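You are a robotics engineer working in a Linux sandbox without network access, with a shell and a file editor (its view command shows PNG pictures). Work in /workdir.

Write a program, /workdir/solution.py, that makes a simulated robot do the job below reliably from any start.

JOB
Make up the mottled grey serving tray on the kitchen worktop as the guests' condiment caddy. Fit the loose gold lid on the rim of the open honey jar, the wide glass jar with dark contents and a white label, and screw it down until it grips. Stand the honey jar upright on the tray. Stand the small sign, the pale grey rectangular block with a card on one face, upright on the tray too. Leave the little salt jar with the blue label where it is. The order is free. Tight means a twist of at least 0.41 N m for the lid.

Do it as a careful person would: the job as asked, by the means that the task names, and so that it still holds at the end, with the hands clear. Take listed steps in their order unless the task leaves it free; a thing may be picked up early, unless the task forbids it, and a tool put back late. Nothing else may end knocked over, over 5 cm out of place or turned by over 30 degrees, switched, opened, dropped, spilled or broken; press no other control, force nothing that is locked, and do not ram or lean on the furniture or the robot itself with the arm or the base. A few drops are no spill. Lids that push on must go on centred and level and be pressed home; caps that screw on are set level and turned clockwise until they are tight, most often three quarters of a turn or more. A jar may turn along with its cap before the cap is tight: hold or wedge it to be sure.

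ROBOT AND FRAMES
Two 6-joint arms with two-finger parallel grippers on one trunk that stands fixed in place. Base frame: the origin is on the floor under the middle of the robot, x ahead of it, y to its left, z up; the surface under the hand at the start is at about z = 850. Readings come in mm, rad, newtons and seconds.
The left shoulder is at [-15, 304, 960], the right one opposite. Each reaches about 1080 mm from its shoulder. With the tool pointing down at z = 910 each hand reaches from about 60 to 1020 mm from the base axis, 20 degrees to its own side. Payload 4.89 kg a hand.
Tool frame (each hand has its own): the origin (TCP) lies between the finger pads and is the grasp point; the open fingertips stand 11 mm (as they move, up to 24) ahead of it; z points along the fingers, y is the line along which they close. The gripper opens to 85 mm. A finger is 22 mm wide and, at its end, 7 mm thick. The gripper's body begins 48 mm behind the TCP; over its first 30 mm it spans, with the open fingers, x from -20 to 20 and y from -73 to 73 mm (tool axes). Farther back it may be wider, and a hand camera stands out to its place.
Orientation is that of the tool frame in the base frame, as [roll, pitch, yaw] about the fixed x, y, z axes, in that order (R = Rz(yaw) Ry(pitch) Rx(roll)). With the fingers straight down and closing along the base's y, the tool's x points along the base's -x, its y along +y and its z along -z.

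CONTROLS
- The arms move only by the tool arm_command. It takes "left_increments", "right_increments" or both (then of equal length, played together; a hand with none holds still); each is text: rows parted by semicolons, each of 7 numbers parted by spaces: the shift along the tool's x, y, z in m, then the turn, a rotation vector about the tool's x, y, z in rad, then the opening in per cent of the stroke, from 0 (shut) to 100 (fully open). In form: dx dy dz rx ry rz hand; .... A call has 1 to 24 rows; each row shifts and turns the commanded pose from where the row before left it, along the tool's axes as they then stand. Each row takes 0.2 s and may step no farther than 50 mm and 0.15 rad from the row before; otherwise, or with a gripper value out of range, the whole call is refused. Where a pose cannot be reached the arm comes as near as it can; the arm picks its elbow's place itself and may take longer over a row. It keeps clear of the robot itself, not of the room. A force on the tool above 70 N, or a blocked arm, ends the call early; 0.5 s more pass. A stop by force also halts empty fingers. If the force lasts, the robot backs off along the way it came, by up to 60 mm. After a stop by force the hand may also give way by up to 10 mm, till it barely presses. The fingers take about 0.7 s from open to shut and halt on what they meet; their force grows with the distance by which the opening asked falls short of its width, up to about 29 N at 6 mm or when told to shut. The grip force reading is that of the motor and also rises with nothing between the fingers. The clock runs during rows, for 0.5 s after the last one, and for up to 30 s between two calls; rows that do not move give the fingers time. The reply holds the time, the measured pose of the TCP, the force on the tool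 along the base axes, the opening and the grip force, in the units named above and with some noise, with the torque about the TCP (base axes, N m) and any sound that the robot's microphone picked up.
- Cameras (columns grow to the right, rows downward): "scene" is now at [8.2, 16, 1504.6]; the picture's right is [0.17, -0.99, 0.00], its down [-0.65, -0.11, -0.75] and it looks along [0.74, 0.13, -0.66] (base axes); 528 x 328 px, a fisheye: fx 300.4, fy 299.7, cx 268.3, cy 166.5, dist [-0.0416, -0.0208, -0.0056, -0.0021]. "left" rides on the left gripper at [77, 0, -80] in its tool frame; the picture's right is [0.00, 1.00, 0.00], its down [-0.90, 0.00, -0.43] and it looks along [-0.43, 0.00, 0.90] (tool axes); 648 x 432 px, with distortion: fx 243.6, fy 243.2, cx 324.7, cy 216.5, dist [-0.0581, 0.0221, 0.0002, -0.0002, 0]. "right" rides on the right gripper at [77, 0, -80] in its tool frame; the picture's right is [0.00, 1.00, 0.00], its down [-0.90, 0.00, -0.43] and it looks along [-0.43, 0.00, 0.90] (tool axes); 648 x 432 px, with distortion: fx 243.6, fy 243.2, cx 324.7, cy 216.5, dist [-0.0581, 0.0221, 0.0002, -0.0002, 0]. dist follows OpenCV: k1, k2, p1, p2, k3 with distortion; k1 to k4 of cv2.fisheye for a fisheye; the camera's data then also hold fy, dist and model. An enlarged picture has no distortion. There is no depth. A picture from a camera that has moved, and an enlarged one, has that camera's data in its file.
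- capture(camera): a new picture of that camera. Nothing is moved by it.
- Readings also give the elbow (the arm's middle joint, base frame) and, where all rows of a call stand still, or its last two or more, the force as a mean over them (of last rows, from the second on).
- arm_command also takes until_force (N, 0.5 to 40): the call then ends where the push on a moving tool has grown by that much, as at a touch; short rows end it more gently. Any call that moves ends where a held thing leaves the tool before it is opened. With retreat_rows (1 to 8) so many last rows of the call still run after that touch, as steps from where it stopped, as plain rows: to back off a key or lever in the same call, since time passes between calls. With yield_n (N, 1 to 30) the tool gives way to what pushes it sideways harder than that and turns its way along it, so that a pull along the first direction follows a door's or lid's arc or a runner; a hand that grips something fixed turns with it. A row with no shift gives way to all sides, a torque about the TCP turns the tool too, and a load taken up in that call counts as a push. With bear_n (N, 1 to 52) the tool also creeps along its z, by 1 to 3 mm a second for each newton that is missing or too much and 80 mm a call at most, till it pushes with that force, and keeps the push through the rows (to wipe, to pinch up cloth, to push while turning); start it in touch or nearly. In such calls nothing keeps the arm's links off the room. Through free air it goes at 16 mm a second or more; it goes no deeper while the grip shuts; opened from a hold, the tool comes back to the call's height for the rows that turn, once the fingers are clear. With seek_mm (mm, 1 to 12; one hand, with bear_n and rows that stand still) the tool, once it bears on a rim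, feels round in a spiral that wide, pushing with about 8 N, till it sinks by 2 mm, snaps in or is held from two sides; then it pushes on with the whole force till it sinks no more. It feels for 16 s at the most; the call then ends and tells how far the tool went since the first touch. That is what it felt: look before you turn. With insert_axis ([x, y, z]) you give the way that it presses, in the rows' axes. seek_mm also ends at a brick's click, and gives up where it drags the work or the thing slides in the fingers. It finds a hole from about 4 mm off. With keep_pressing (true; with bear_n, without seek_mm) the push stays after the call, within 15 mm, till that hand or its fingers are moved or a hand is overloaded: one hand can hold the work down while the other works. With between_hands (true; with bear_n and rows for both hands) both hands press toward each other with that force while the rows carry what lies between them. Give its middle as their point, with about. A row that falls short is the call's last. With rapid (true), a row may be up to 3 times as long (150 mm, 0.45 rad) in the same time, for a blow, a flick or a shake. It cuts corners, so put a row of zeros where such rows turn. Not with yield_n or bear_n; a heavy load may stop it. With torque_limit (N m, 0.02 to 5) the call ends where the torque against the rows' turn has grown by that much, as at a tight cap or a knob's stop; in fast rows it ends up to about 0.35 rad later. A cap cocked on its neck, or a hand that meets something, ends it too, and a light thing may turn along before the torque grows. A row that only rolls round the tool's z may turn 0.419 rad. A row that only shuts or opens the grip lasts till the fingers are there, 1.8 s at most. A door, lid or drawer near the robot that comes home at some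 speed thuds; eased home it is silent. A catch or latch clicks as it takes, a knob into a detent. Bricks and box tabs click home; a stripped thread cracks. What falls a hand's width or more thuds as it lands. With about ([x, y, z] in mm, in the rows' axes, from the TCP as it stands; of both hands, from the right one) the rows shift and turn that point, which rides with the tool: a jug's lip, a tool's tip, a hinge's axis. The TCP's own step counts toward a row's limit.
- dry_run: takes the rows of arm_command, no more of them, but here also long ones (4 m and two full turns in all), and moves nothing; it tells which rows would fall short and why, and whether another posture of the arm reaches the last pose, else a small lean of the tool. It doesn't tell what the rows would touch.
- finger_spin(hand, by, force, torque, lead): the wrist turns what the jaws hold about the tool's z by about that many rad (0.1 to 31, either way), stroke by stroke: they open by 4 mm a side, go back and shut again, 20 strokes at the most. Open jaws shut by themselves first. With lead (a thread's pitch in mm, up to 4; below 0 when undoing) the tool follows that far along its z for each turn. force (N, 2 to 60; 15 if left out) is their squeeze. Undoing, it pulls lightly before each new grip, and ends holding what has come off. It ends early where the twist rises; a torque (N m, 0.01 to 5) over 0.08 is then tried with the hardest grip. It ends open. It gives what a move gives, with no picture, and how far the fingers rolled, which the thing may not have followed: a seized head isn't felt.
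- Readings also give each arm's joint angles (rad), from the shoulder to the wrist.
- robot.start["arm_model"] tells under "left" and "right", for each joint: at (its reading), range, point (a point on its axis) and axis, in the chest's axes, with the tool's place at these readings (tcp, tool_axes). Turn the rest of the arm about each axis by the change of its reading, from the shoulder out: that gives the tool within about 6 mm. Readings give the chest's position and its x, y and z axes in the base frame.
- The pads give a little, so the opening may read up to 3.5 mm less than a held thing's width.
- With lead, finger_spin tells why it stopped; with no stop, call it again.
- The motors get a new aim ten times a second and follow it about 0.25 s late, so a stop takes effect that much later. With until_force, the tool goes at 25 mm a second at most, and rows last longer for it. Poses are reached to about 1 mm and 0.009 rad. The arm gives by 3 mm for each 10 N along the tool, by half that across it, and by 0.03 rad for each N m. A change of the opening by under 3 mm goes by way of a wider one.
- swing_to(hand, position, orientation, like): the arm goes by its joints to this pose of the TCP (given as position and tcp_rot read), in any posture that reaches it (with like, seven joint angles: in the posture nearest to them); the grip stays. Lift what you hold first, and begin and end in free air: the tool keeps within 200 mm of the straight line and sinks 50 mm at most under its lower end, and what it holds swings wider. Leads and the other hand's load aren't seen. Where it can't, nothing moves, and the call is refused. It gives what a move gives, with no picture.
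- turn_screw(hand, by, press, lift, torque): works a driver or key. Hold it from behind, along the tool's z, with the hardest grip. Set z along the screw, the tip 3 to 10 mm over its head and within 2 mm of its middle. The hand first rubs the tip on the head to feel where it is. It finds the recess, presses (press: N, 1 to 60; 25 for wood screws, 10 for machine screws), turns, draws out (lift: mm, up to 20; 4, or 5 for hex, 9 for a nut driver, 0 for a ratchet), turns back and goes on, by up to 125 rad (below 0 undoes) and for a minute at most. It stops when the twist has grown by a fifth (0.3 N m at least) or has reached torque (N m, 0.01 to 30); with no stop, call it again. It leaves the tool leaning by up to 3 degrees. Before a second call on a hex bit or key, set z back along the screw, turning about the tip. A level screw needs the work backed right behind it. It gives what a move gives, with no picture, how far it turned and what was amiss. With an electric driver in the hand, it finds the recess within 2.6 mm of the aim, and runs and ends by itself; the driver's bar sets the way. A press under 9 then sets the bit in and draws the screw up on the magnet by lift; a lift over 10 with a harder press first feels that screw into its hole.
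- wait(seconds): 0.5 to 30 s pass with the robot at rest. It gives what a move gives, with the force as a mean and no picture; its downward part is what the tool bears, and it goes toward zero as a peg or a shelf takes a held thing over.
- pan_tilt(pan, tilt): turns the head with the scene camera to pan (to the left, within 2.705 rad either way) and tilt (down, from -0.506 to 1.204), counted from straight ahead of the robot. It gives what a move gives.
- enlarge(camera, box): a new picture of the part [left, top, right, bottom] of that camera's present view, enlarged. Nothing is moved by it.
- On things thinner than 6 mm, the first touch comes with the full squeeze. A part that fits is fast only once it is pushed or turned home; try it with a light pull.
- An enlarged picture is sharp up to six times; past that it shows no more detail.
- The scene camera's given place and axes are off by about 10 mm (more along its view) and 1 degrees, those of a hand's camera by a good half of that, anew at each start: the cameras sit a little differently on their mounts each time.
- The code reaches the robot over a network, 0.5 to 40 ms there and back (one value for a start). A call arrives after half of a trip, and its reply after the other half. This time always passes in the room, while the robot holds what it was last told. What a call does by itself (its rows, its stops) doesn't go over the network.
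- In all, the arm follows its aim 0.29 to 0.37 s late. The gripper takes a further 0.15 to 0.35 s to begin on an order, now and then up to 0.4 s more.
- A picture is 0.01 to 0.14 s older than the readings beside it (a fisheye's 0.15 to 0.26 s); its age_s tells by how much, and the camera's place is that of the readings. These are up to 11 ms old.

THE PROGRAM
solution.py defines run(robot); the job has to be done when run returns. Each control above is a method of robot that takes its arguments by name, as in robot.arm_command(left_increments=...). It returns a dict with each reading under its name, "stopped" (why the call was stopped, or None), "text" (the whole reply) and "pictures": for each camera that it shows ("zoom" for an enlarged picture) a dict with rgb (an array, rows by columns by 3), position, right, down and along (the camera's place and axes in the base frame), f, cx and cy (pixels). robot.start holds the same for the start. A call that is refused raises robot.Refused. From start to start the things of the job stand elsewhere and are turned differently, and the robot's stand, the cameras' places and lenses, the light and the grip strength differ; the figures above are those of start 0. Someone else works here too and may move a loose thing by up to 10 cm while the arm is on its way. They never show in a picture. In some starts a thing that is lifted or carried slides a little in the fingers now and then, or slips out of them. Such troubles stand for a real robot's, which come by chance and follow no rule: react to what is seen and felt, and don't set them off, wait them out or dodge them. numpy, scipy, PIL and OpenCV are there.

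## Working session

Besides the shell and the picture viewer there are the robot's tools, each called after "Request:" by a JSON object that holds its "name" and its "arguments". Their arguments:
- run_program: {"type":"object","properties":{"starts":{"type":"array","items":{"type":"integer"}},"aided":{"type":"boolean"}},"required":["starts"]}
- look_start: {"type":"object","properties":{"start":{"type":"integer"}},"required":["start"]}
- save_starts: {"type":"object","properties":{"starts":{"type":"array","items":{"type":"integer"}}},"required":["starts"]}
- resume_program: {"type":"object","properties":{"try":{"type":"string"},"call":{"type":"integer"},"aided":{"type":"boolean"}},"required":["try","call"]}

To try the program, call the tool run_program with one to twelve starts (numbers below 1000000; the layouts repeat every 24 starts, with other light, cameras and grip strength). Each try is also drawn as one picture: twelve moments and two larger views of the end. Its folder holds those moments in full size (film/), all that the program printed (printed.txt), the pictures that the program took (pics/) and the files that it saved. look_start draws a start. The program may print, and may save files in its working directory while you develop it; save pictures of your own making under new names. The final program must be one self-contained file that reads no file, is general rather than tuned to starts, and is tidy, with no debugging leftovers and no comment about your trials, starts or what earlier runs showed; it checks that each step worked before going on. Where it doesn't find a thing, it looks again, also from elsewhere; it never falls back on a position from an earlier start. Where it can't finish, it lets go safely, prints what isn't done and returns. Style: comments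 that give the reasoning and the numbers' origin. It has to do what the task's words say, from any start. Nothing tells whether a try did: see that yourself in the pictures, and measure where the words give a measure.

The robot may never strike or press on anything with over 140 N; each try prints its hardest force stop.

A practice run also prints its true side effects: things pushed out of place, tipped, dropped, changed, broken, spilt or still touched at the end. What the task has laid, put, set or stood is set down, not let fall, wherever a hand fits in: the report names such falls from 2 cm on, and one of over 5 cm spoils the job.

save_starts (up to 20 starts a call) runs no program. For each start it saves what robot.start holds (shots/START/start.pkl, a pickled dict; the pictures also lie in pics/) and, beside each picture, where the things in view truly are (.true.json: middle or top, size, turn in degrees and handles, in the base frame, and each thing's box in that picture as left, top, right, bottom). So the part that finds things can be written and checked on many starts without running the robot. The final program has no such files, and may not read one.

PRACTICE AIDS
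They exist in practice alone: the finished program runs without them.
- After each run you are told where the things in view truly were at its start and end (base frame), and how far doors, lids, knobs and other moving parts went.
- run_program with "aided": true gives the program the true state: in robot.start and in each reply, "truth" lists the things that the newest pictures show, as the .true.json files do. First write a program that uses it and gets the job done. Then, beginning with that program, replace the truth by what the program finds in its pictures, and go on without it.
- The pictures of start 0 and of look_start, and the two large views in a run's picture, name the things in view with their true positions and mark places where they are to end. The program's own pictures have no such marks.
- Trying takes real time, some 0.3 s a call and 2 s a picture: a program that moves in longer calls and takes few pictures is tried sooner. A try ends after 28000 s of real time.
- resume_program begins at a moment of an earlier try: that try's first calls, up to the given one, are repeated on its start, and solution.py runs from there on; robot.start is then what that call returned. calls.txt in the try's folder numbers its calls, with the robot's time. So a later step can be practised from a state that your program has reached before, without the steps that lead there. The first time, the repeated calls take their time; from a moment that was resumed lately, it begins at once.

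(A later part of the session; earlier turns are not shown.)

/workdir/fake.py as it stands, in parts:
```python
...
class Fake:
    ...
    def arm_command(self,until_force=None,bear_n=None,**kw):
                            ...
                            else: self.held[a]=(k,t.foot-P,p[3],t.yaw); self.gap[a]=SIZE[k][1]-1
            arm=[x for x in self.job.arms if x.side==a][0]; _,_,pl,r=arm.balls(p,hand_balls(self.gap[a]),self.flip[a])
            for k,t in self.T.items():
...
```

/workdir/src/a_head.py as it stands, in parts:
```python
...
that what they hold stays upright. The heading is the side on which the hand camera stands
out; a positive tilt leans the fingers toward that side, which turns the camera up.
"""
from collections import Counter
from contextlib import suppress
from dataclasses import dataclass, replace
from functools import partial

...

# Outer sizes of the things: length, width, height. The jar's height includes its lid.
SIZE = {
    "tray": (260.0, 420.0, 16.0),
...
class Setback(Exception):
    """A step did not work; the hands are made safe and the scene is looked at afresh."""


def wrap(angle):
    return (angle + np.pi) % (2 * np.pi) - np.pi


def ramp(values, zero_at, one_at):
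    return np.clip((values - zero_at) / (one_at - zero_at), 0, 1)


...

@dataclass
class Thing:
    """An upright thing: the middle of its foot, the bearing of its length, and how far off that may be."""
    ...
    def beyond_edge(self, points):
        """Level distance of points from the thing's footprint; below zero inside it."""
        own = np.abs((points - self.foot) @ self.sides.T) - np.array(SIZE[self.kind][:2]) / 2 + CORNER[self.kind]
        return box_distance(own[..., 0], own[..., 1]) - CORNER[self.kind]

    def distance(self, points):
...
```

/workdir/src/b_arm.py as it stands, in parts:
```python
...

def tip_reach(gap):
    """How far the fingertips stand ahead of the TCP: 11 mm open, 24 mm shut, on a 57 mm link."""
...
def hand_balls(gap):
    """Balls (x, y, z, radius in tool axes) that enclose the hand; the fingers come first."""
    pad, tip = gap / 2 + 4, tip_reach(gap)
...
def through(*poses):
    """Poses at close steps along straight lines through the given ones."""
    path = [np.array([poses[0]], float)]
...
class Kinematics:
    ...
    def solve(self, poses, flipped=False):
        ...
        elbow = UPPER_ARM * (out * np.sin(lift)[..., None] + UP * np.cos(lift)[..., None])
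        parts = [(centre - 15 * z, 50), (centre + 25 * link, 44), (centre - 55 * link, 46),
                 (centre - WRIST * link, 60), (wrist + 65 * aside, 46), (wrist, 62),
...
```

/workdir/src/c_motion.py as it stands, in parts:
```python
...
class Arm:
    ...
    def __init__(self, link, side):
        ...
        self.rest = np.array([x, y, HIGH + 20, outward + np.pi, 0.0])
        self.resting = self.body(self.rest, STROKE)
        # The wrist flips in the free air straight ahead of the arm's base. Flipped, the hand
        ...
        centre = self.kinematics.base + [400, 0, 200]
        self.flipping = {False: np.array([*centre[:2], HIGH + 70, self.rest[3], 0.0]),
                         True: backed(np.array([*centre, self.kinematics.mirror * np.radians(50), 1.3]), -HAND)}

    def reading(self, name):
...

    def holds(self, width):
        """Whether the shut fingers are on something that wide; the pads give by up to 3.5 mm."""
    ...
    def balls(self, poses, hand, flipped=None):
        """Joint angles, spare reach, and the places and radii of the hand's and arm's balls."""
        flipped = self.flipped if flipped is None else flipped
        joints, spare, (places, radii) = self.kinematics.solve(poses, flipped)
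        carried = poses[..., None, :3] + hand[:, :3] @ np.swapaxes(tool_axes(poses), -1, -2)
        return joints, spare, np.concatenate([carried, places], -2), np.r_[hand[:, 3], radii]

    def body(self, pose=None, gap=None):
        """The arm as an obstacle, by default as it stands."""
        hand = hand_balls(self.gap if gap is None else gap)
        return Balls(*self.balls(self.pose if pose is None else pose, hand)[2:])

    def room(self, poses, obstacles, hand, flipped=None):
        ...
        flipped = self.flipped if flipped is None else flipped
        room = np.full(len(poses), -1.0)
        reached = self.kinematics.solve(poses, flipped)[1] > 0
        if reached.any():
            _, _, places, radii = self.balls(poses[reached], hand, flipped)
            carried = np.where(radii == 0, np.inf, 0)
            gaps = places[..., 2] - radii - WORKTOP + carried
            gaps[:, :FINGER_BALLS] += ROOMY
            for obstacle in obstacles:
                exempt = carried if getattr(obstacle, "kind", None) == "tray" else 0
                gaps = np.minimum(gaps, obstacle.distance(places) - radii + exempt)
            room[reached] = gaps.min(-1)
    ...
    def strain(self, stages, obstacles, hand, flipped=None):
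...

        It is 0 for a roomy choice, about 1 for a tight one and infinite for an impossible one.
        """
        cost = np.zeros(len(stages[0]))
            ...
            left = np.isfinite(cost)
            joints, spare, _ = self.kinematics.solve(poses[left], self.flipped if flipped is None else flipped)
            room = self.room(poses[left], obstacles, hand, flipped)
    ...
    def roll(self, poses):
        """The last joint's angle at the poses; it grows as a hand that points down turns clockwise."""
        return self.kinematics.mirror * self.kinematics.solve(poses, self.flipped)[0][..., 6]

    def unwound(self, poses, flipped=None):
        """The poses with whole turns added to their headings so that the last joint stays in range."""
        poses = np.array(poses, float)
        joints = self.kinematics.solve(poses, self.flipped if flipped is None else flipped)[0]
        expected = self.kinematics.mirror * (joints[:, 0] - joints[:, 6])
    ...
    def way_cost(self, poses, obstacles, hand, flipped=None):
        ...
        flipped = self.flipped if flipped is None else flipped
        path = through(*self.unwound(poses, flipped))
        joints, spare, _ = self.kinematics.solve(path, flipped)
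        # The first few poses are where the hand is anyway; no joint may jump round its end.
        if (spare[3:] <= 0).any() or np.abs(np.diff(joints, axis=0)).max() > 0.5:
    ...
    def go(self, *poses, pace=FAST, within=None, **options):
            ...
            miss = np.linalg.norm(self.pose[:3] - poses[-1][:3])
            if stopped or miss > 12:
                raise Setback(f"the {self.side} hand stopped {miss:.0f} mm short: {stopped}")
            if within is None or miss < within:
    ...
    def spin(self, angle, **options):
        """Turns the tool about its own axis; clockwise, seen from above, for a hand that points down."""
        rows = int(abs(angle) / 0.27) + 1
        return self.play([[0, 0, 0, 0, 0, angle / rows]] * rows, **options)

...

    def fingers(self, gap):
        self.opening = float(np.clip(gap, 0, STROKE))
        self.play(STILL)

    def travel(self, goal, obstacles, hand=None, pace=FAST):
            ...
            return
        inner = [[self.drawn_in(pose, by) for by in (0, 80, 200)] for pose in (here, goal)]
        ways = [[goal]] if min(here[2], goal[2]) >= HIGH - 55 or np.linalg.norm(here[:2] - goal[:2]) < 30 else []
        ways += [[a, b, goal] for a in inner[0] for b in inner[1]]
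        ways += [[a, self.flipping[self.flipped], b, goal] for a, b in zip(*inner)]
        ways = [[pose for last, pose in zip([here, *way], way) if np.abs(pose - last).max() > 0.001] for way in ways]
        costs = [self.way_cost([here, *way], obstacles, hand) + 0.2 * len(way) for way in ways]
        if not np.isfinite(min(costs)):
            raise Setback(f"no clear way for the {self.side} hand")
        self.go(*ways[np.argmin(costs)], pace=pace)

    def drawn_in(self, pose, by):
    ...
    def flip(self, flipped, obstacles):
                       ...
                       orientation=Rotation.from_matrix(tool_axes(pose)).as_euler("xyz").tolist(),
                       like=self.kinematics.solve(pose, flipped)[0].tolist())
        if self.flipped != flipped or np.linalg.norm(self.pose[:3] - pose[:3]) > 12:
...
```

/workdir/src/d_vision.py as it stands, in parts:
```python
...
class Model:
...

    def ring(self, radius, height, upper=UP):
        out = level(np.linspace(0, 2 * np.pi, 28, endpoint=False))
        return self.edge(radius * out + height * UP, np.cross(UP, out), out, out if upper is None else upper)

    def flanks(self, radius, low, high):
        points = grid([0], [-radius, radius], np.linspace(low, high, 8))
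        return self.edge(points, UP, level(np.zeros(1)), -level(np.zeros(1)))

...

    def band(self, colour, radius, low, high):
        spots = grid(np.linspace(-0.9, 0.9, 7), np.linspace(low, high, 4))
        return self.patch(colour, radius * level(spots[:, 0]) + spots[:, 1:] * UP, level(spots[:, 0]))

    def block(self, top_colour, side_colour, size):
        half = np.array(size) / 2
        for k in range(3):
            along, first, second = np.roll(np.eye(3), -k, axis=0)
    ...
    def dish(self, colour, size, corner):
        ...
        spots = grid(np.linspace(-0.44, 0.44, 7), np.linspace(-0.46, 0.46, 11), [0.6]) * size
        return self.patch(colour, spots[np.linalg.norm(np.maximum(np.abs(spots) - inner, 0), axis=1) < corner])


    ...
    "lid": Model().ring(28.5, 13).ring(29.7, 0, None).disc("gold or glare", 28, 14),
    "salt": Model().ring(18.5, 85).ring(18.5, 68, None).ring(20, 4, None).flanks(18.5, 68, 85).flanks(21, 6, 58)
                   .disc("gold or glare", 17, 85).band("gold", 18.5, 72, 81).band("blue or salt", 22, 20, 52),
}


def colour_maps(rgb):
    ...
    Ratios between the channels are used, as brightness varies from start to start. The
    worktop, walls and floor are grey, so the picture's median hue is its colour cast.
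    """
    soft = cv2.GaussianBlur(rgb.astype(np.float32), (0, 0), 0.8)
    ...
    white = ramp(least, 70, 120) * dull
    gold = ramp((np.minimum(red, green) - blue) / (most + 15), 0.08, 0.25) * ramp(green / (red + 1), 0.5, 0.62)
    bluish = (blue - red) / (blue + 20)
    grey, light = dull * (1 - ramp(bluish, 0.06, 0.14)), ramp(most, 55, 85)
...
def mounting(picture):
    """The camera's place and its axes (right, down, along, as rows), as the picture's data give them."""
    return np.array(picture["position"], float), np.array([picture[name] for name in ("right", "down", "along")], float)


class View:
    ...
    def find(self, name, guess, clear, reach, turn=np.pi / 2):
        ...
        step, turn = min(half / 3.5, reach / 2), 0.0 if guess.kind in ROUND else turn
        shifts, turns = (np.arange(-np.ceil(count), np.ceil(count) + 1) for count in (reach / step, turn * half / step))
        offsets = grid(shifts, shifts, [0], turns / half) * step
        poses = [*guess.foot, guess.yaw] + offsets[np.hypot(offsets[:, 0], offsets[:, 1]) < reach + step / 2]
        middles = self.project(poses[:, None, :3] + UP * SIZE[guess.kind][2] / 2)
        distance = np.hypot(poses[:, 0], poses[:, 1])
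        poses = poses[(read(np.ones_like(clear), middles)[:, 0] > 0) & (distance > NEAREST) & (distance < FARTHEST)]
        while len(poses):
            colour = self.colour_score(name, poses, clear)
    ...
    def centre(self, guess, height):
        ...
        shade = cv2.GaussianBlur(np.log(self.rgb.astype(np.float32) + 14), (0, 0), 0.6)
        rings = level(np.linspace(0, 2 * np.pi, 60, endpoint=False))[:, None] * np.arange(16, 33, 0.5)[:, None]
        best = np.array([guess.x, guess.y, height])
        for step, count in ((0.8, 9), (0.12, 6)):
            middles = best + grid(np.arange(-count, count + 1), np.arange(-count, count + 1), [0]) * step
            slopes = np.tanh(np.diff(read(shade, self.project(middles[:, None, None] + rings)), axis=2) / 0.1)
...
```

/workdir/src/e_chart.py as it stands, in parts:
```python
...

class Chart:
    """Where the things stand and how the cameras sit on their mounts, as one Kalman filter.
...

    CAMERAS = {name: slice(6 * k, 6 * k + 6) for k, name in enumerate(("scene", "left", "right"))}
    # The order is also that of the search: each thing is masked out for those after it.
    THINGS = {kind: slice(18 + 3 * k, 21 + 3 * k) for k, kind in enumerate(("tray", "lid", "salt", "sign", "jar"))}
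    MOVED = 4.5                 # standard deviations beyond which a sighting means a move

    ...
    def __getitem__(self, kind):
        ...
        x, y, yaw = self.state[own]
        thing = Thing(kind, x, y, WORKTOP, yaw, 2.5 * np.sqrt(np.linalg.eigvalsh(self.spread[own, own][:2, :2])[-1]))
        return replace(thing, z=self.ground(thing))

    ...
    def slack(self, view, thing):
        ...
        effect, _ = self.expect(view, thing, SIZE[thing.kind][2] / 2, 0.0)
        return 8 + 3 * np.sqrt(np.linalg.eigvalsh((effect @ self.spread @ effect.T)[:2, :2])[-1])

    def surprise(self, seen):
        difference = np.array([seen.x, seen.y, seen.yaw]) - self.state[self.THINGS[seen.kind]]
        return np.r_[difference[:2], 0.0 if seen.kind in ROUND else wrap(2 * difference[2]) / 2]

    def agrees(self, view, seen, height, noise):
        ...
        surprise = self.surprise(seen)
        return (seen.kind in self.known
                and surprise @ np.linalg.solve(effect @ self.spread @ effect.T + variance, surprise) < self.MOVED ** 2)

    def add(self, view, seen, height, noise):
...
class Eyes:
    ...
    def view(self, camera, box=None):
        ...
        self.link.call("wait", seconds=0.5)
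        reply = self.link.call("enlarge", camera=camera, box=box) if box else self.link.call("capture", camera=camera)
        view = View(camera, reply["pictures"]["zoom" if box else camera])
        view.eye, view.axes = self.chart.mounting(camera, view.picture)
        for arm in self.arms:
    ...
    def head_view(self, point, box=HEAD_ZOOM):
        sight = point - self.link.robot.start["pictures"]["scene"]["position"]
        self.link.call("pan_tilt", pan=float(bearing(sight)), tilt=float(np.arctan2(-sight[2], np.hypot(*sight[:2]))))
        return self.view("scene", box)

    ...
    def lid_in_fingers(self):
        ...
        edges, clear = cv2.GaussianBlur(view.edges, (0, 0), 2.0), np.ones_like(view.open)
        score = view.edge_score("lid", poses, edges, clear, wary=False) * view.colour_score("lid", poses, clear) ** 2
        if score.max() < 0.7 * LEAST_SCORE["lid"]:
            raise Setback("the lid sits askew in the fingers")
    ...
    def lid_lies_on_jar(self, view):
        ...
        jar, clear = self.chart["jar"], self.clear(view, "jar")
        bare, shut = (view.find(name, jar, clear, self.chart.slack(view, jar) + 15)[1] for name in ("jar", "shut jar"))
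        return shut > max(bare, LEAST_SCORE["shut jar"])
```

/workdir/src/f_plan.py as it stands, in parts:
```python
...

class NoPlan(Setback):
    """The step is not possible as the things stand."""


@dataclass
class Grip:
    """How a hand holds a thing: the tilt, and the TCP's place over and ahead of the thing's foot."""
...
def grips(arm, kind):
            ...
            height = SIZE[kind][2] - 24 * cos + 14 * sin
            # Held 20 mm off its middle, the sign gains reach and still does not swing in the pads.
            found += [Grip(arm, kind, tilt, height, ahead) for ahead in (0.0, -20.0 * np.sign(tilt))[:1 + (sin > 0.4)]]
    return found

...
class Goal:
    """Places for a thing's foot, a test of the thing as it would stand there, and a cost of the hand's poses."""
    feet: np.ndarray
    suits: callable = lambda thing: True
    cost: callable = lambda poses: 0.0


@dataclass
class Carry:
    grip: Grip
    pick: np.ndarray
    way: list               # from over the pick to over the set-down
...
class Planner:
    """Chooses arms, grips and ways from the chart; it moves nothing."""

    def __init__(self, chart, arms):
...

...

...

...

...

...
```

```bash
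cd /workdir && python3 - <<'EOF'
from ed import *
# ---- a_head
sub(A,"""        own = np.abs((points - self.foot) @ self.sides.T) - np.array(SIZE[self.kind][:2]) / 2 + CORNER[self.kind]
        return box_distance(own[..., 0], own[..., 1]) - CORNER[self.kind]
""","""        half, corner = np.array(SIZE[self.kind][:2]) / 2, CORNER[self.kind]
        own = np.abs((points - self.foot) @ self.sides.T) - half + corner
        return box_distance(own[..., 0], own[..., 1]) - corner
""")
sub(A,'''def wrap(angle):
    return''','''class NoPlan(Setback):
    """The step is not possible as the things stand."""


def wrap(angle):
    return''')
sub(F,'''class NoPlan(Setback):
    """The step is not possible as the things stand."""


''','')
sub(A,'''def ramp(values, zero_at, one_at):
    return''','''def ramp(values, zero_at, one_at):
    """Goes from 0 to 1 between two values, and stays there beyond them."""
    return''')
sub(A,"# Outer sizes of the things: length, width, height. The jar's height includes its lid.",
      "# Outer sizes of the things: length, width, height. The jar's height includes its lid.\n# Only shapes are known beforehand; where the things stand is always found in pictures.")
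sub(A,"""out; a positive tilt leans the fingers toward that side, which turns the camera up.
""","""out; a positive tilt leans the fingers toward that side, which turns the camera up.

Eyes keeps a Chart of the things from the three cameras, Planner chooses grips and ways on
that chart, and Job carries them out and checks each. A check that fails raises a Setback:
the hands are then emptied safely, and the step is planned anew from fresh pictures.
""")
sub(A,'''    """A step did not work; the hands are made safe and the scene is looked at afresh."""''','''    """A step did not work."""''')

# ---- c_motion
sub(C,"""        self.flipping = {False: np.array([*centre[:2], HIGH + 70, self.rest[3], 0.0]),
                         True: backed(np.array([*centre, self.kinematics.mirror * np.radians(50), 1.3]), -HAND)}
""","""        inward = self.kinematics.mirror * np.radians(50)
        self.flipping = {False: np.array([*centre[:2], HIGH + 70, self.rest[3], 0.0]),
                         True: backed(np.array([*centre, inward, np.radians(75)]), -HAND)}
""")
sub(C,'''    def holds(self, width):''','''    def solve(self, poses, flipped=None):
        """The kinematics at the poses, by default with the wrist's posture as it is."""
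        return self.kinematics.solve(poses, self.flipped if flipped is None else flipped)

    def holds(self, width):''')
sub(C,"""        flipped = self.flipped if flipped is None else flipped
        joints, spare, (places, radii) = self.kinematics.solve(poses, flipped)
        carried = poses[..., None, :3] + hand[:, :3] @ np.swapaxes(tool_axes(poses), -1, -2)
        return joints, spare, np.concatenate([carried, places], -2), np.r_[hand[:, 3], radii]
""","""        places, radii = self.solve(poses, flipped)[2]
        return Balls(np.concatenate([riding(hand, poses), places], -2), np.r_[hand[:, 3], radii])
""")
sub(C,'''        """Joint angles, spare reach, and the places and radii of the hand's and arm's balls."""''',
      '''        """The hand's and the arm's balls at one pose or at many."""''')
sub(C,'''    def body(self, pose=None, gap=None):
        """The arm as an obstacle, by default as it stands."""
        hand = hand_balls(self.gap if gap is None else gap)
        return Balls(*self.balls(self.pose if pose is None else pose, hand)[2:])
''','''    def body(self):
        """The arm as it stands, as an obstacle."""
        return self.balls(self.pose, hand_balls(self.gap))
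''')
sub(C,"self.resting = self.body(self.rest, STROKE)","self.resting = self.balls(self.rest, hand_balls(STROKE))")
sub(C,"""        flipped = self.flipped if flipped is None else flipped
        room = np.full(len(poses), -1.0)
        reached = self.kinematics.solve(poses, flipped)[1] > 0
        if reached.any():
            _, _, places, radii = self.balls(poses[reached], hand, flipped)
            carried = np.where(radii == 0, np.inf, 0)
            gaps = places[..., 2] - radii - WORKTOP + carried
""","""        room = np.full(len(poses), -1.0)
        reached = self.solve(poses, flipped)[1] > 0
        if reached.any():
            balls = self.balls(poses[reached], hand, flipped)
            carried = np.where(balls.radii == 0, np.inf, 0)
            gaps = balls.places[..., 2] - balls.radii - WORKTOP + carried
""")
sub(C,"obstacle.distance(places) - radii + exempt)","obstacle.distance(balls.places) - balls.radii + exempt)")
sub(C,"self.kinematics.solve(poses[left], self.flipped if flipped is None else flipped)","self.solve(poses[left], flipped)")
sub(C,"""        It is 0 for a roomy choice, about 1 for a tight one and infinite for an impossible one.
""","""        It is 0 for a roomy choice and infinite for an impossible one, and about 1 where the
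        hand comes close to something, to the end of its reach or to that of the last joint.
""")
sub(C,"self.kinematics.mirror * self.kinematics.solve(poses, self.flipped)[0][..., 6]","self.kinematics.mirror * self.solve(poses)[0][..., 6]")
sub(C,"joints = self.kinematics.solve(poses, self.flipped if flipped is None else flipped)[0]","joints = self.solve(poses, flipped)[0]")
sub(C,"""        flipped = self.flipped if flipped is None else flipped
        path = through(*self.unwound(poses, flipped))
        joints, spare, _ = self.kinematics.solve(path, flipped)
""","""        path = through(*self.unwound(poses, flipped))
        joints, spare, _ = self.solve(path, flipped)
""")
sub(C,"like=self.kinematics.solve(pose, flipped)[0].tolist())","like=self.solve(pose, flipped)[0].tolist())")
sub(C,"""        inner = [[self.drawn_in(pose, by) for by in (0, 80, 200)] for pose in (here, goal)]
        ways = [[goal]] if min(here[2], goal[2]) >= HIGH - 55 or np.linalg.norm(here[:2] - goal[:2]) < 30 else []
        ways += [[a, b, goal] for a in inner[0] for b in inner[1]]
        ways += [[a, self.flipping[self.flipped], b, goal] for a, b in zip(*inner)]
        ways = [[pose for last, pose in zip([here, *way], way) if np.abs(pose - last).max() > 0.001] for way in ways]
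        costs = [self.way_cost([here, *way], obstacles, hand) + 0.2 * len(way) for way in ways]
        if not np.isfinite(min(costs)):
            raise Setback(f"no clear way for the {self.side} hand")
        self.go(*ways[np.argmin(costs)], pace=pace)
""","""        # A long way goes straight only at the height of the tallest thing or above it.
        straight = min(here[2], goal[2]) >= HIGH - 55 or np.linalg.norm(here[:2] - goal[:2]) < 30
        firsts, lasts = ([self.drawn_in(pose, by) for by in (0, 80, 200)] for pose in (here, goal))
        ways = [[here, goal]] if straight else []
        ways += [[here, a, b, goal] for a in firsts for b in lasts]
        ways += [[here, a, self.flipping[self.flipped], b, goal] for a, b in zip(firsts, lasts)]
        ways = [[b for a, b in zip(way, way[1:]) if np.abs(b - a).max() > 0.001] for way in ways]
        costs = [self.way_cost([here, *way], obstacles, hand) + 0.2 * len(way) for way in ways]
        if not np.isfinite(min(costs)):
            raise Setback(f"no clear way for the {self.side} hand")
        self.go(*ways[np.argmin(costs)], pace=pace)
""")
sub(C,"""        rows = int(abs(angle) / 0.27) + 1
""","""        rows = int(abs(angle) / 0.27) + 1       # two thirds of what a row may roll
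""")
sub(C,"""            if stopped or miss > 12:
""","""            if stopped or miss > 12:    # poses are reached to about 1 mm
""")
sub(C,'''    def fingers(self, gap):
''','''    def fingers(self, gap):
        """Opens or shuts the fingers; a row that does nothing else lasts till they are there."""
''')
sub(B,'''def tip_reach(gap):''','''def riding(balls, poses):
    """Where balls that ride on the tool are at each of the poses."""
    return poses[..., None, :3] + balls[:, :3] @ np.swapaxes(tool_axes(poses), -1, -2)


def tip_reach(gap):''')
sub(B,'''    """Balls (x, y, z, radius in tool axes) that enclose the hand; the fingers come first."""''',
      '''    """Balls (x, y, z, radius in tool axes) round the hand as the job describes it; fingers first."""''')
sub(B,'''    """Poses at close steps along straight lines through the given ones."""''',
      '''    """Poses along straight lines through the given ones, closer together than a finger is wide."""''')
sub(B,"""        parts = [(centre - 15 * z, 50)""","""        # The radii are those of the joints' housings and of the forearm, as the pictures show them.
        parts = [(centre - 15 * z, 50)""")

# ---- d_vision
sub(D,"""        return self.patch(colour, spots[np.linalg.norm(np.maximum(np.abs(spots) - inner, 0), axis=1) < corner])
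""","""        inside = np.linalg.norm(np.maximum(np.abs(spots) - inner, 0), axis=1) < corner
        return self.patch(colour, spots[inside])
""")
sub(D,"""    "salt": Model().ring(18.5, 85).ring(18.5, 68, None).ring(20, 4, None).flanks(18.5, 68, 85).flanks(21, 6, 58)
                   .disc("gold or glare", 17, 85).band("gold", 18.5, 72, 81).band("blue or salt", 22, 20, 52),
""","""    "salt": Model().ring(18.5, 85).ring(18.5, 68, None).ring(20, 4, None)
                   .flanks(18.5, 68, 85).flanks(21, 6, 58).disc("gold or glare", 17, 85)
                   .band("gold", 18.5, 72, 81).band("blue or salt", 22, 20, 52),
""")
sub(D,"""    gold = ramp((np.minimum(red, green) - blue) / (most + 15), 0.08, 0.25) * ramp(green / (red + 1), 0.5, 0.62)
""","""    yellowish = (np.minimum(red, green) - blue) / (most + 15)
    gold = ramp(yellowish, 0.08, 0.25) * ramp(green / (red + 1), 0.5, 0.62)
""")
sub(D,"""    worktop, walls and floor are grey, so the picture's median hue is its colour cast.
""","""    worktop, walls and floor are grey, so the picture's median hue is its colour cast. Each
    ramp spans the gap between a surface's pixel values and those of its surroundings.
""")
sub(D,"""    return np.array(picture["position"], float), np.array([picture[name] for name in ("right", "down", "along")], float)
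""","""    axes = [picture[name] for name in ("right", "down", "along")]
    return np.array(picture["position"], float), np.array(axes, float)
""")
sub(D,"""        shifts, turns = (np.arange(-np.ceil(count), np.ceil(count) + 1) for count in (reach / step, turn * half / step))
        offsets = grid(shifts, shifts, [0], turns / half) * step
""","""        shifts, turns = either_way(reach / step), either_way(turn * half / step)
        offsets = grid(shifts, shifts, [0], turns / half) * step
""")
sub(D,"""        distance = np.hypot(poses[:, 0], poses[:, 1])
        poses = poses[(read(np.ones_like(clear), middles)[:, 0] > 0) & (distance > NEAREST) & (distance < FARTHEST)]
""","""        in_picture = read(np.ones_like(clear), middles)[:, 0] > 0
        distance = np.hypot(poses[:, 0], poses[:, 1])
        poses = poses[in_picture & (distance > NEAREST) & (distance < FARTHEST)]
""")
sub(D,"""        rings = level(np.linspace(0, 2 * np.pi, 60, endpoint=False))[:, None] * np.arange(16, 33, 0.5)[:, None]
""","""        spokes = level(np.linspace(0, 2 * np.pi, 60, endpoint=False))
        rings = spokes[:, None] * np.arange(16, 33, 0.5)[:, None]   # the radii of jar's neck and lid
""")
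sub(D,"grid(np.arange(-count, count + 1), np.arange(-count, count + 1), [0]) * step","grid(either_way(count), either_way(count), [0]) * step")
sub(A,'''@dataclass
class Thing:''','''def either_way(count):
    """The whole numbers that span from -count to count."""
    return np.arange(-np.ceil(count), np.ceil(count) + 1)


@dataclass
class Thing:''')
sub(D,'''    def ring(self, radius, height, upper=UP):
''','''    def ring(self, radius, height, upper=UP):
        """A level circle: the edge of a flat top or, with no upper face, a line round a wall."""
''')
sub(D,'''    def flanks(self, radius, low, high):
''','''    def flanks(self, radius, low, high):
        """The two sides of a cylinder's silhouette."""
''')
sub(D,'''    def band(self, colour, radius, low, high):
''','''    def band(self, colour, radius, low, high):
        """The part of a cylinder's wall that faces the camera."""
''')
sub(D,'''    def block(self, top_colour, side_colour, size):
''','''    def block(self, top_colour, side_colour, size):
        """A box with its twelve edges, four sides and top."""
''')

# ---- e_chart
sub(E,"""    CAMERAS = {name: slice(6 * k, 6 * k + 6) for k, name in enumerate(("scene", "left", "right"))}
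    # The order is also that of the search: each thing is masked out for those after it.
    THINGS = {kind: slice(18 + 3 * k, 21 + 3 * k) for k, kind in enumerate(("tray", "lid", "salt", "sign", "jar"))}
""","""    # The state holds a shift and a turn for each camera, then x, y and yaw for each thing.
    CAMERAS = {name: slice(6 * k, 6 * k + 6) for k, name in enumerate(("scene", "left", "right"))}
    # The order is also that of the search: each thing is masked out for those after it.
    THINGS = {kind: slice(18 + 3 * k, 21 + 3 * k)
              for k, kind in enumerate(("tray", "lid", "salt", "sign", "jar"))}
""")
sub(E,"""        thing = Thing(kind, x, y, WORKTOP, yaw, 2.5 * np.sqrt(np.linalg.eigvalsh(self.spread[own, own][:2, :2])[-1]))
""","""        thing = Thing(kind, x, y, WORKTOP, yaw, error=2.5 * widest(self.spread[own, own]))
""")
sub(E,"""        return 8 + 3 * np.sqrt(np.linalg.eigvalsh((effect @ self.spread @ effect.T)[:2, :2])[-1])
""","""        return 8 + 3 * widest(effect @ self.spread @ effect.T)
""")
sub(E,"""class Chart:""","""def widest(variance):
    \"\"\"The standard deviation of a place on the worktop, the way that it is greatest.\"\"\"
    return np.sqrt(np.linalg.eigvalsh(variance[:2, :2])[-1])


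class Chart:""")
sub(E,"""        return (seen.kind in self.known
                and surprise @ np.linalg.solve(effect @ self.spread @ effect.T + variance, surprise) < self.MOVED ** 2)
""","""        squared = surprise @ np.linalg.solve(effect @ self.spread @ effect.T + variance, surprise)
        return seen.kind in self.known and squared < self.MOVED ** 2
""")
sub(E,'''    def surprise(self, seen):
''','''    def surprise(self, seen):
        """How a sighting differs from the chart; tray and sign look the same after half a turn."""
''')
sub(E,"""        reply = self.link.call("enlarge", camera=camera, box=box) if box else self.link.call("capture", camera=camera)
        view = View(camera, reply["pictures"]["zoom" if box else camera])
""","""        if box:
            view = View(camera, self.link.call("enlarge", camera=camera, box=box)["pictures"]["zoom"])
        else:
            view = View(camera, self.link.call("capture", camera=camera)["pictures"][camera])
""")
sub(E,"""        self.link.call("pan_tilt", pan=float(bearing(sight)), tilt=float(np.arctan2(-sight[2], np.hypot(*sight[:2]))))
""","""        tilt = np.arctan2(-sight[2], np.hypot(*sight[:2]))
        self.link.call("pan_tilt", pan=float(bearing(sight)), tilt=float(tilt))
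""")
sub(E,"""        score = view.edge_score("lid", poses, edges, clear, wary=False) * view.colour_score("lid", poses, clear) ** 2
""","""        score = (view.edge_score("lid", poses, edges, clear, wary=False)
                 * view.colour_score("lid", poses, clear) ** 2)
""")
sub(E,"""        bare, shut = (view.find(name, jar, clear, self.chart.slack(view, jar) + 15)[1] for name in ("jar", "shut jar"))
""","""        reach = self.chart.slack(view, jar) + 15    # the lid may lie off the jar's middle
        bare, shut = (view.find(name, jar, clear, reach)[1] for name in ("jar", "shut jar"))
""")
EOF
cat ed.py
```

```text
def sub(path, old, new):
    s=open(path).read(); assert s.count(old)==1, (path, old, s.count(old)); open(path,'w').write(s.replace(old,new))
def between(path, start, end, new):
    s=open(path).read(); assert s.count(start)==1,(path,start,s.count(start)); a=s.index(start); b=s.index(end,a+1) if end else len(s)
    open(path,'w').write(s[:a]+new+s[b:])
A,B,C,D,E,F,G=['src/'+n+'.py' for n in 'a_head b_arm c_motion d_vision e_chart f_plan g_job'.split()]
```

```bash
cd /workdir && python3 - <<'EOF'
from ed import *
sub(F,"""            # Held 20 mm off its middle, the sign gains reach and still does not swing in the pads.
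            found += [Grip(arm, kind, tilt, height, ahead) for ahead in (0.0, -20.0 * np.sign(tilt))[:1 + (sin > 0.4)]]
""","""            found.append(Grip(arm, kind, tilt, height))
            if sin > 0.4:
                # Held 20 mm off its middle, the sign gains reach and still does not swing in the pads.
                found.append(Grip(arm, kind, tilt, height, -20.0 * np.sign(tilt)))
""")
sub(F,'''    """Places for a thing's foot, a test of the thing as it would stand there, and a cost of the hand's poses."""
    feet: np.ndarray
    suits: callable = lambda thing: True
    cost: callable = lambda poses: 0.0
''','''    """Where a thing is wanted."""
    feet: np.ndarray                        # the places for its foot
    suits: callable = lambda thing: True    # a test of the thing as it would stand there
    cost: callable = lambda poses: 0.0      # of the hand's poses there
''')
sub(F,'''class Carry:
    grip: Grip''','''class Carry:
    """The plan for taking a thing up and standing it somewhere else."""
    grip: Grip''')
sub(F,'''    """Chooses arms, grips and ways from the chart; it moves nothing."""
''','''    """Chooses arms, grips and ways from the chart; it moves nothing.

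    Costs only rank choices that are all possible. A tight spot costs 1, and so do 1 rad of
    tilt, 400 mm of carrying or about 5 rad of the wrist's roll.
    """
''')
sub(F,"""        choices = grid(HEADINGS, np.radians(np.arange(-50, 51, 10)), [distance, distance + 80, distance + 180])
        poses = backed(np.c_[np.tile(point, (len(choices), 1)), choices[:, :2]], choices[:, 2:])
        cost = (arm.strain([poses], self.obstacles(arm), hand_balls(STROKE)) + 1.5 * np.abs(poses[:, 4])
                + 0.3 * np.abs(arm.roll(poses) - arm.roll(arm.pose)) + choices[:, 2] / 150)
""","""        tilts, distances = np.radians(np.arange(-50, 51, 10)), distance + np.r_[0, 80, 180]
        choices = grid(*point[:, None], HEADINGS, tilts, distances)
        poses = backed(choices[:, :5], choices[:, 5:])
        cost = (arm.strain([poses], self.obstacles(arm), hand_balls(STROKE)) + 1.5 * np.abs(poses[:, 4])
                + 0.3 * arm.roll_to(poses) + choices[:, 5] / 150)
""")
sub(C,'''    def unwound(self, poses, flipped=None):''','''    def roll_to(self, poses):
        """How far the last joint would have to turn to each of the poses."""
        return np.abs(self.roll(poses) - self.roll(self.pose))

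    def unwound(self, poses, flipped=None):''')
sub(F,"""        offset = Rotation.from_euler("xyz", start[f"{arm.side}_tcp_rot"]).inv().apply(eye - start[f"{arm.side}_position"])
        poses = grid([point[0]], [point[1]], [point[2] + OVERHEAD], HEADINGS, [0])
""","""        tool = Rotation.from_euler("xyz", start[f"{arm.side}_tcp_rot"])
        offset = tool.inv().apply(eye - start[f"{arm.side}_position"])
        poses = grid(*(point + OVERHEAD * UP)[:, None], HEADINGS, [0])
""")
sub(F,'''        """The poses in which a grip can stand a thing on one of these places and leave it, and their costs."""''',
      '''        """The poses in which a grip can stand a thing on one of these places, and their costs."""''')
sub(F,"""        margin = self.margin(poses[:, None, :3] + laden[laden[:, 3] == 0, :3] @ np.swapaxes(tool_axes(poses), 1, 2))
""","""        margin = self.margin(riding(laden[laden[:, 3] == 0], poses))
""")
between(F,'''    def way(self, grip, start, down):''','''    def lowered(self''','''    def way(self, grip, start, down):
        """The poses that carry a thing low and round the others; over them only if that fails."""
        arm, laden, obstacles = grip.arm, grip.laden(), self.obstacles(grip.arm, grip.kind)
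        a, b = arm.unwound([start, down], flipped=False)
        a[2] = b[2] = WORKTOP + LIFT + grip.height
        aside = level(bearing(b - a) + np.pi / 2)
        detours = [np.r_[(a + along * (b - a))[:3] + by * aside, (a + turned * (b - a))[3:]]
                   for along in (0.25, 0.5, 0.75) for turned in (0.0, along, 1.0)
                   for by in (0, -70, 70, -140, 140)]
        over_a, over_b = (shifted(pose, (SIZE["sign"][2] + 25 - LIFT) * UP) for pose in (a, b))
        ways = [[a, b], *([a, detour, b] for detour in detours), [a, over_a, over_b, b],
                [a, over_a, arm.drawn_in(over_a, 100), arm.drawn_in(over_b, 100), over_b, b]]
        costs = [arm.way_cost([start, *way], obstacles, laden, flipped=False)
                 + 0.3 * len(way) + 3 * (len(way) > 3) for way in ways]
        if not np.isfinite(min(costs)):
            return None
        best = ways[np.argmin(costs)]
        lower = self.lowered(grip, best)
        return lower if arm.passes([start, *lower], obstacles, laden, flipped=False) else best

''')
between(F,'''    def carry(self, kind, goal, only=None, start=None):''','''    def tray_feet(self''','''    def carries(self, grip, thing, goal, start):
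        """For each pose that stands a thing at a goal: its cost, the grip, the best pick, and the pose."""
        arm, obstacles = grip.arm, self.obstacles(grip.arm, grip.kind)
        picks, costs = self.picks(grip, thing, obstacles) if start is None else (start[None], np.zeros(1))
        if not np.isfinite(costs).any():
            return []
        costs = costs + 0.15 * arm.roll_to(picks) + abs(grip.tilt) + abs(grip.ahead) / 60
        downs, further = self.set_downs(grip, goal.feet, obstacles)
        further += np.linalg.norm(downs[:, :2] - thing.foot[:2], axis=1) / 400 + goal.cost(downs)
        total = costs + further[:, None] + 0.25 * np.abs(arm.roll(downs)[:, None] - arm.roll(picks))
        return [(row.min(), grip, picks[row.argmin()], down) for row, down in zip(total, downs)]

    def carry(self, kind, goal, only=None, start=None):
        """The easiest way to take a thing to a goal: with any grip or only one; if held, from a start."""
        thing = self.chart[kind] if start is None else only.thing(start)
        allowed = [only] if only else [grip for arm in self.arms for grip in grips(arm, kind)]
        choices = [choice for grip in allowed for choice in self.carries(grip, thing, goal, start)]
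        unfit, blocked = set(), Counter()
        for _, grip, pick, down in sorted(choices, key=lambda choice: choice[0]):
            standing = grip.thing(down)
            yaw = 0 if kind in ROUND else round(standing.yaw % np.pi, 1)
            place = round(standing.x), round(standing.y), yaw
            # Choices that follow each other are much alike, so after a few the next grip gets its turn.
            if place in unfit or blocked[id(grip)] > (12 if only else 4):
                continue
            if not goal.suits(standing):
                unfit.add(place)
                continue
            way = self.way(grip, pick, down)
            if way:
                return Carry(grip, pick, way, down)
            blocked[id(grip)] += 1
        raise NoPlan(f"no way to carry the {kind}")

''')
sub(F,'''    def tray_feet(self):
''','''    def tray_feet(self):
        """Places all over the tray's floor."""
''')
sub(F,"""            for grip in grips(arm, later)[:5]:
                poses, costs = self.set_downs(grip, feet, self.obstacles(arm, kind, later))
                poses =""","""            for grip in grips(arm, later)[:5]:      # the more upright ones
                # Some 40 of the easier poses stand for them all.
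                poses, costs = self.set_downs(grip, feet, self.obstacles(arm, kind, later))
                poses =""")
between(F,'''    def beside(self, arm, jar, corners):''','''    def seat(self''','''    def beside(self, arm, jar, corners):
        """Places for the lid next to the jar."""
        feet, tray = self.worktop_feet(corners), self.chart["tray"]

        def cost(poses):    # best away from the worktop's edge, and with the wrist wound back
            return tray.beyond_edge(poses[:, :3]) / 200 + np.abs(arm.roll(poses) - WOUND_BACK)
        return Goal(feet[jar.beyond_edge(feet) < BESIDE], cost=cost)

    def staging(self, kind):
        """The test for a stop on the way: from there, some grip reaches both the thing and the tray."""
        able = [grip for arm in self.arms for grip in grips(arm, kind)[:7]
                if len(self.set_downs(grip, self.tray_feet(), self.obstacles(arm, kind))[0]) > 20]
        return lambda thing: any(
            self.picks(grip, thing, self.obstacles(grip.arm, kind))[1].min() < 0.3 for grip in able)

''')
sub(F,'''        """The pose that seats the lid on a jar with the wrist wound back, if the arm can run it down there."""''',
      '''        """The pose that seats the lid with the wrist wound back, if the arm can run it down there."""''')
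between(F,'''        # A flipped wrist lies above the hand, so''',None,'''        # A flipped wrist lies above the hand, so the fingers can come in almost level.
        headings, tilts = np.arange(-np.pi, np.pi, np.pi / 24), np.radians([72, 78, 84])
        poses = grid([jar.x], [jar.y], jar.z + np.r_[40, 50], headings, tilts)
        before = backed(poses, APPROACH)
        stages = [poses, backed(poses, APPROACH / 2), before, raised(before)]
        costs = holder.strain(stages, things, hand, flipped=True)

        # The turning hand keeps its camera on the far side, and grips the lid's whole height.
        strokes = np.zeros((len(poses), 5, 5))
        strokes[..., :3] = jar.foot + (LID_HOME + LID_GRIP - 2) * UP
        strokes[..., 3] = poses[:, 3:4] + np.linspace(SWEEP, -SWEEP, 5)
        stages = [*np.swapaxes(strokes, 0, 1), backed(strokes[:, 0], LID_APPROACH)]
        costs += turner.strain(stages, things, hand, flipped=False)
        costs[np.abs(np.diff(turner.roll(strokes))).max(1) > 1] = np.inf    # the last joint's end
        for k in np.flatnonzero(np.isfinite(costs)):
            holding = holder.balls(poses[k], hand, flipped=True)
            costs[k] += turner.strain([strokes[k]], [holding], hand, flipped=False).max()
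        k = costs.argmin()
        return Hold(holder, poses[k], turner, strokes[k, [0, -1]]) if costs[k] < worst else None


''')

# ---- g_job
sub(G,'''class Job:
    def __init__''','''class Job:
    """Carries out the steps, and checks each by sight or touch."""

    def __init__''')
sub(G,"""        views = [partial(self.eyes.head_view, np.hypot(*middle[:2]) * level(ahead + aside) + (WORKTOP + 40) * UP)
                 for aside in (0.0, 0.4, -0.4)]
""","""        aims = np.hypot(*middle[:2]) * level(ahead + np.r_[0, 0.4, -0.4]) + (WORKTOP + 40) * UP
        views = [partial(self.eyes.head_view, aim) for aim in aims]
""")
sub(G,"""            total = costs[:, None] + costs + np.abs(apart - np.pi) + 0.2 * np.abs(rolls - arm.roll(arm.pose))[:, None]
""","""            total = (costs + 0.2 * arm.roll_to(poses))[:, None] + costs + np.abs(apart - np.pi)
""")
sub(G,"""            standing = grip.thing(carry.down)
            if (self.planner.margin(standing.outline) > TRAY_RIM - 6 and self.chart.ground(standing) == round(standing.z)
                    and arm.passes([arm.pose, carry.down], self.obstacles(arm), grip.laden())):
                break
""","""            if self.still_free(carry.down):
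                break
""")
sub(G,'''    def carry(self, kind, goal):
''','''    def still_free(self, down):
        """Whether the held thing can be stood with this pose; the tray or another may have been moved."""
        grip, arm = self.eyes.grip, self.eyes.grip.arm
        standing = grip.thing(down)
        return (self.planner.margin(standing.outline) > TRAY_RIM - 6
                and self.chart.ground(standing) == round(standing.z)
                and arm.passes([arm.pose, down], self.obstacles(arm), grip.laden()))

    def carry(self, kind, goal):
''')
sub(G,'''        """Lowers the lid onto the neck. Returns the seat's pose, allowing for how the lid sits in the fingers."""''',
      '''        """Lowers the lid onto the neck. Returns the seat's pose for the lid as it sits in the fingers."""''')
sub(G,'''        steps = {"the sign is not on the tray": (not self.on_tray("sign"), lambda: self.stand_on_tray("sign")),
                 "the lid is not on the jar": (not self.threaded, self.fit_lid),
                 "the lid is not tight": (not self.tight, self.threaded and self.tighten),
                 "the jar is not on the tray": (not self.on_tray("jar"), lambda: self.stand_on_tray("jar"))}
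        return {words: step for words, (is_open, step) in steps.items() if is_open}
''','''        steps = [("the sign is not on the tray", self.on_tray("sign"), partial(self.stand_on_tray, "sign")),
                 ("the lid is not on the jar", self.threaded, self.fit_lid),
                 ("the lid is not tight", self.tight, self.tighten if self.threaded else None),
                 ("the jar is not on the tray", self.on_tray("jar"), partial(self.stand_on_tray, "jar"))]
        return {words: step for words, done, step in steps if not done}
''')
sub(G,"""        for step in steps + [partial(step, arm) for step in (self.leave, self.rest, self.rest) for arm in arms]:
""","""        steps += [partial(step, arm) for step in (self.leave, self.rest, self.rest) for arm in arms]
        for step in steps:
""")
sub(G,"""            if carry.grip.arm is arm and np.linalg.norm(carry.pick[:3] - before[:3]) < 12 \\
                    and np.abs(wrap(carry.pick[3:] - before[3:])).max() < 0.15:
""","""            if (carry.grip.arm is arm and np.linalg.norm(carry.pick[:3] - before[:3]) < 12
                    and np.abs(wrap(carry.pick[3:] - before[3:])).max() < 0.15):
""")
sub(G,'''    def take(self, grip, thing, pose, approach=APPROACH):
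''','''    def take(self, grip, thing, pose, approach=APPROACH):
        """Grips a thing, which from then on is in the hand and not on the chart."""
''')
sub(G,'''    def let_go(self):
''','''    def let_go(self):
        """Opens the hand from a thing that stands, and puts it back on the chart."""
''')
sub(G,'''    def pick_lid(self, grip):
''','''    def pick_lid(self, grip):
        """Takes the lid off the worktop, by its very middle."""
''')
sub(G,'''    def stand_on_tray(self, kind):
''','''    def stand_on_tray(self, kind):
        """Stands jar or sign on the tray, so that the other still fits."""
''')
sub(G,'''    def last_look(self):
''','''    def last_look(self):
        """Checks the finished tray with the hands away; what has been moved counts as undone again."""
''')
sub(G,'''def run(robot):
''','''def run(robot):
    """Does the first step that is still open, until none is or each has failed too often."""
''')
s=open('fake.py').read()
s=s.replace("_,_,pl,r=arm.balls(p,hand_balls(self.gap[a]),self.flip[a])","_b=arm.balls(p,hand_balls(self.gap[a]),self.flip[a]); pl,r=_b.places,_b.radii")
open('fake.py','w').write(s)
EOF
./build.sh; awk 'length>110 {print FILENAME":"FNR": "$0}' src/*.py; export OMP_NUM_THREADS=1; (python3 fake.py - 1 0 12 > /tmp/g1 2>&1) & python3 fake.py - 1 12 24 > /tmp/g2 2>&1; wait; diff <(cat /tmp/g1 /tmp/g2 | sed 's/cpu[0-9]*//') <(sed 's/cpu[0-9]*//' /tmp/f1) && echo same
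```

```text
1862 solution.py
5,6c5,6
<  4/1 m50 t203  [] {'Done.': 1}
<  5/1 m43 t261  [] {'Done.': 1}
---
>  4/1 m50 t202  [] {'Done.': 1}
>  5/1 m43 t260  [] {'Done.': 1}
10c10
<  9/1 m46 t190  [] {'Done.': 1}
---
>  9/1 m46 t189  [] {'Done.': 1}
14c14
< 13/1 m47 t176  [] {'Done.': 1}
---
> 13/1 m47 t175  [] {'Done.': 1}
```

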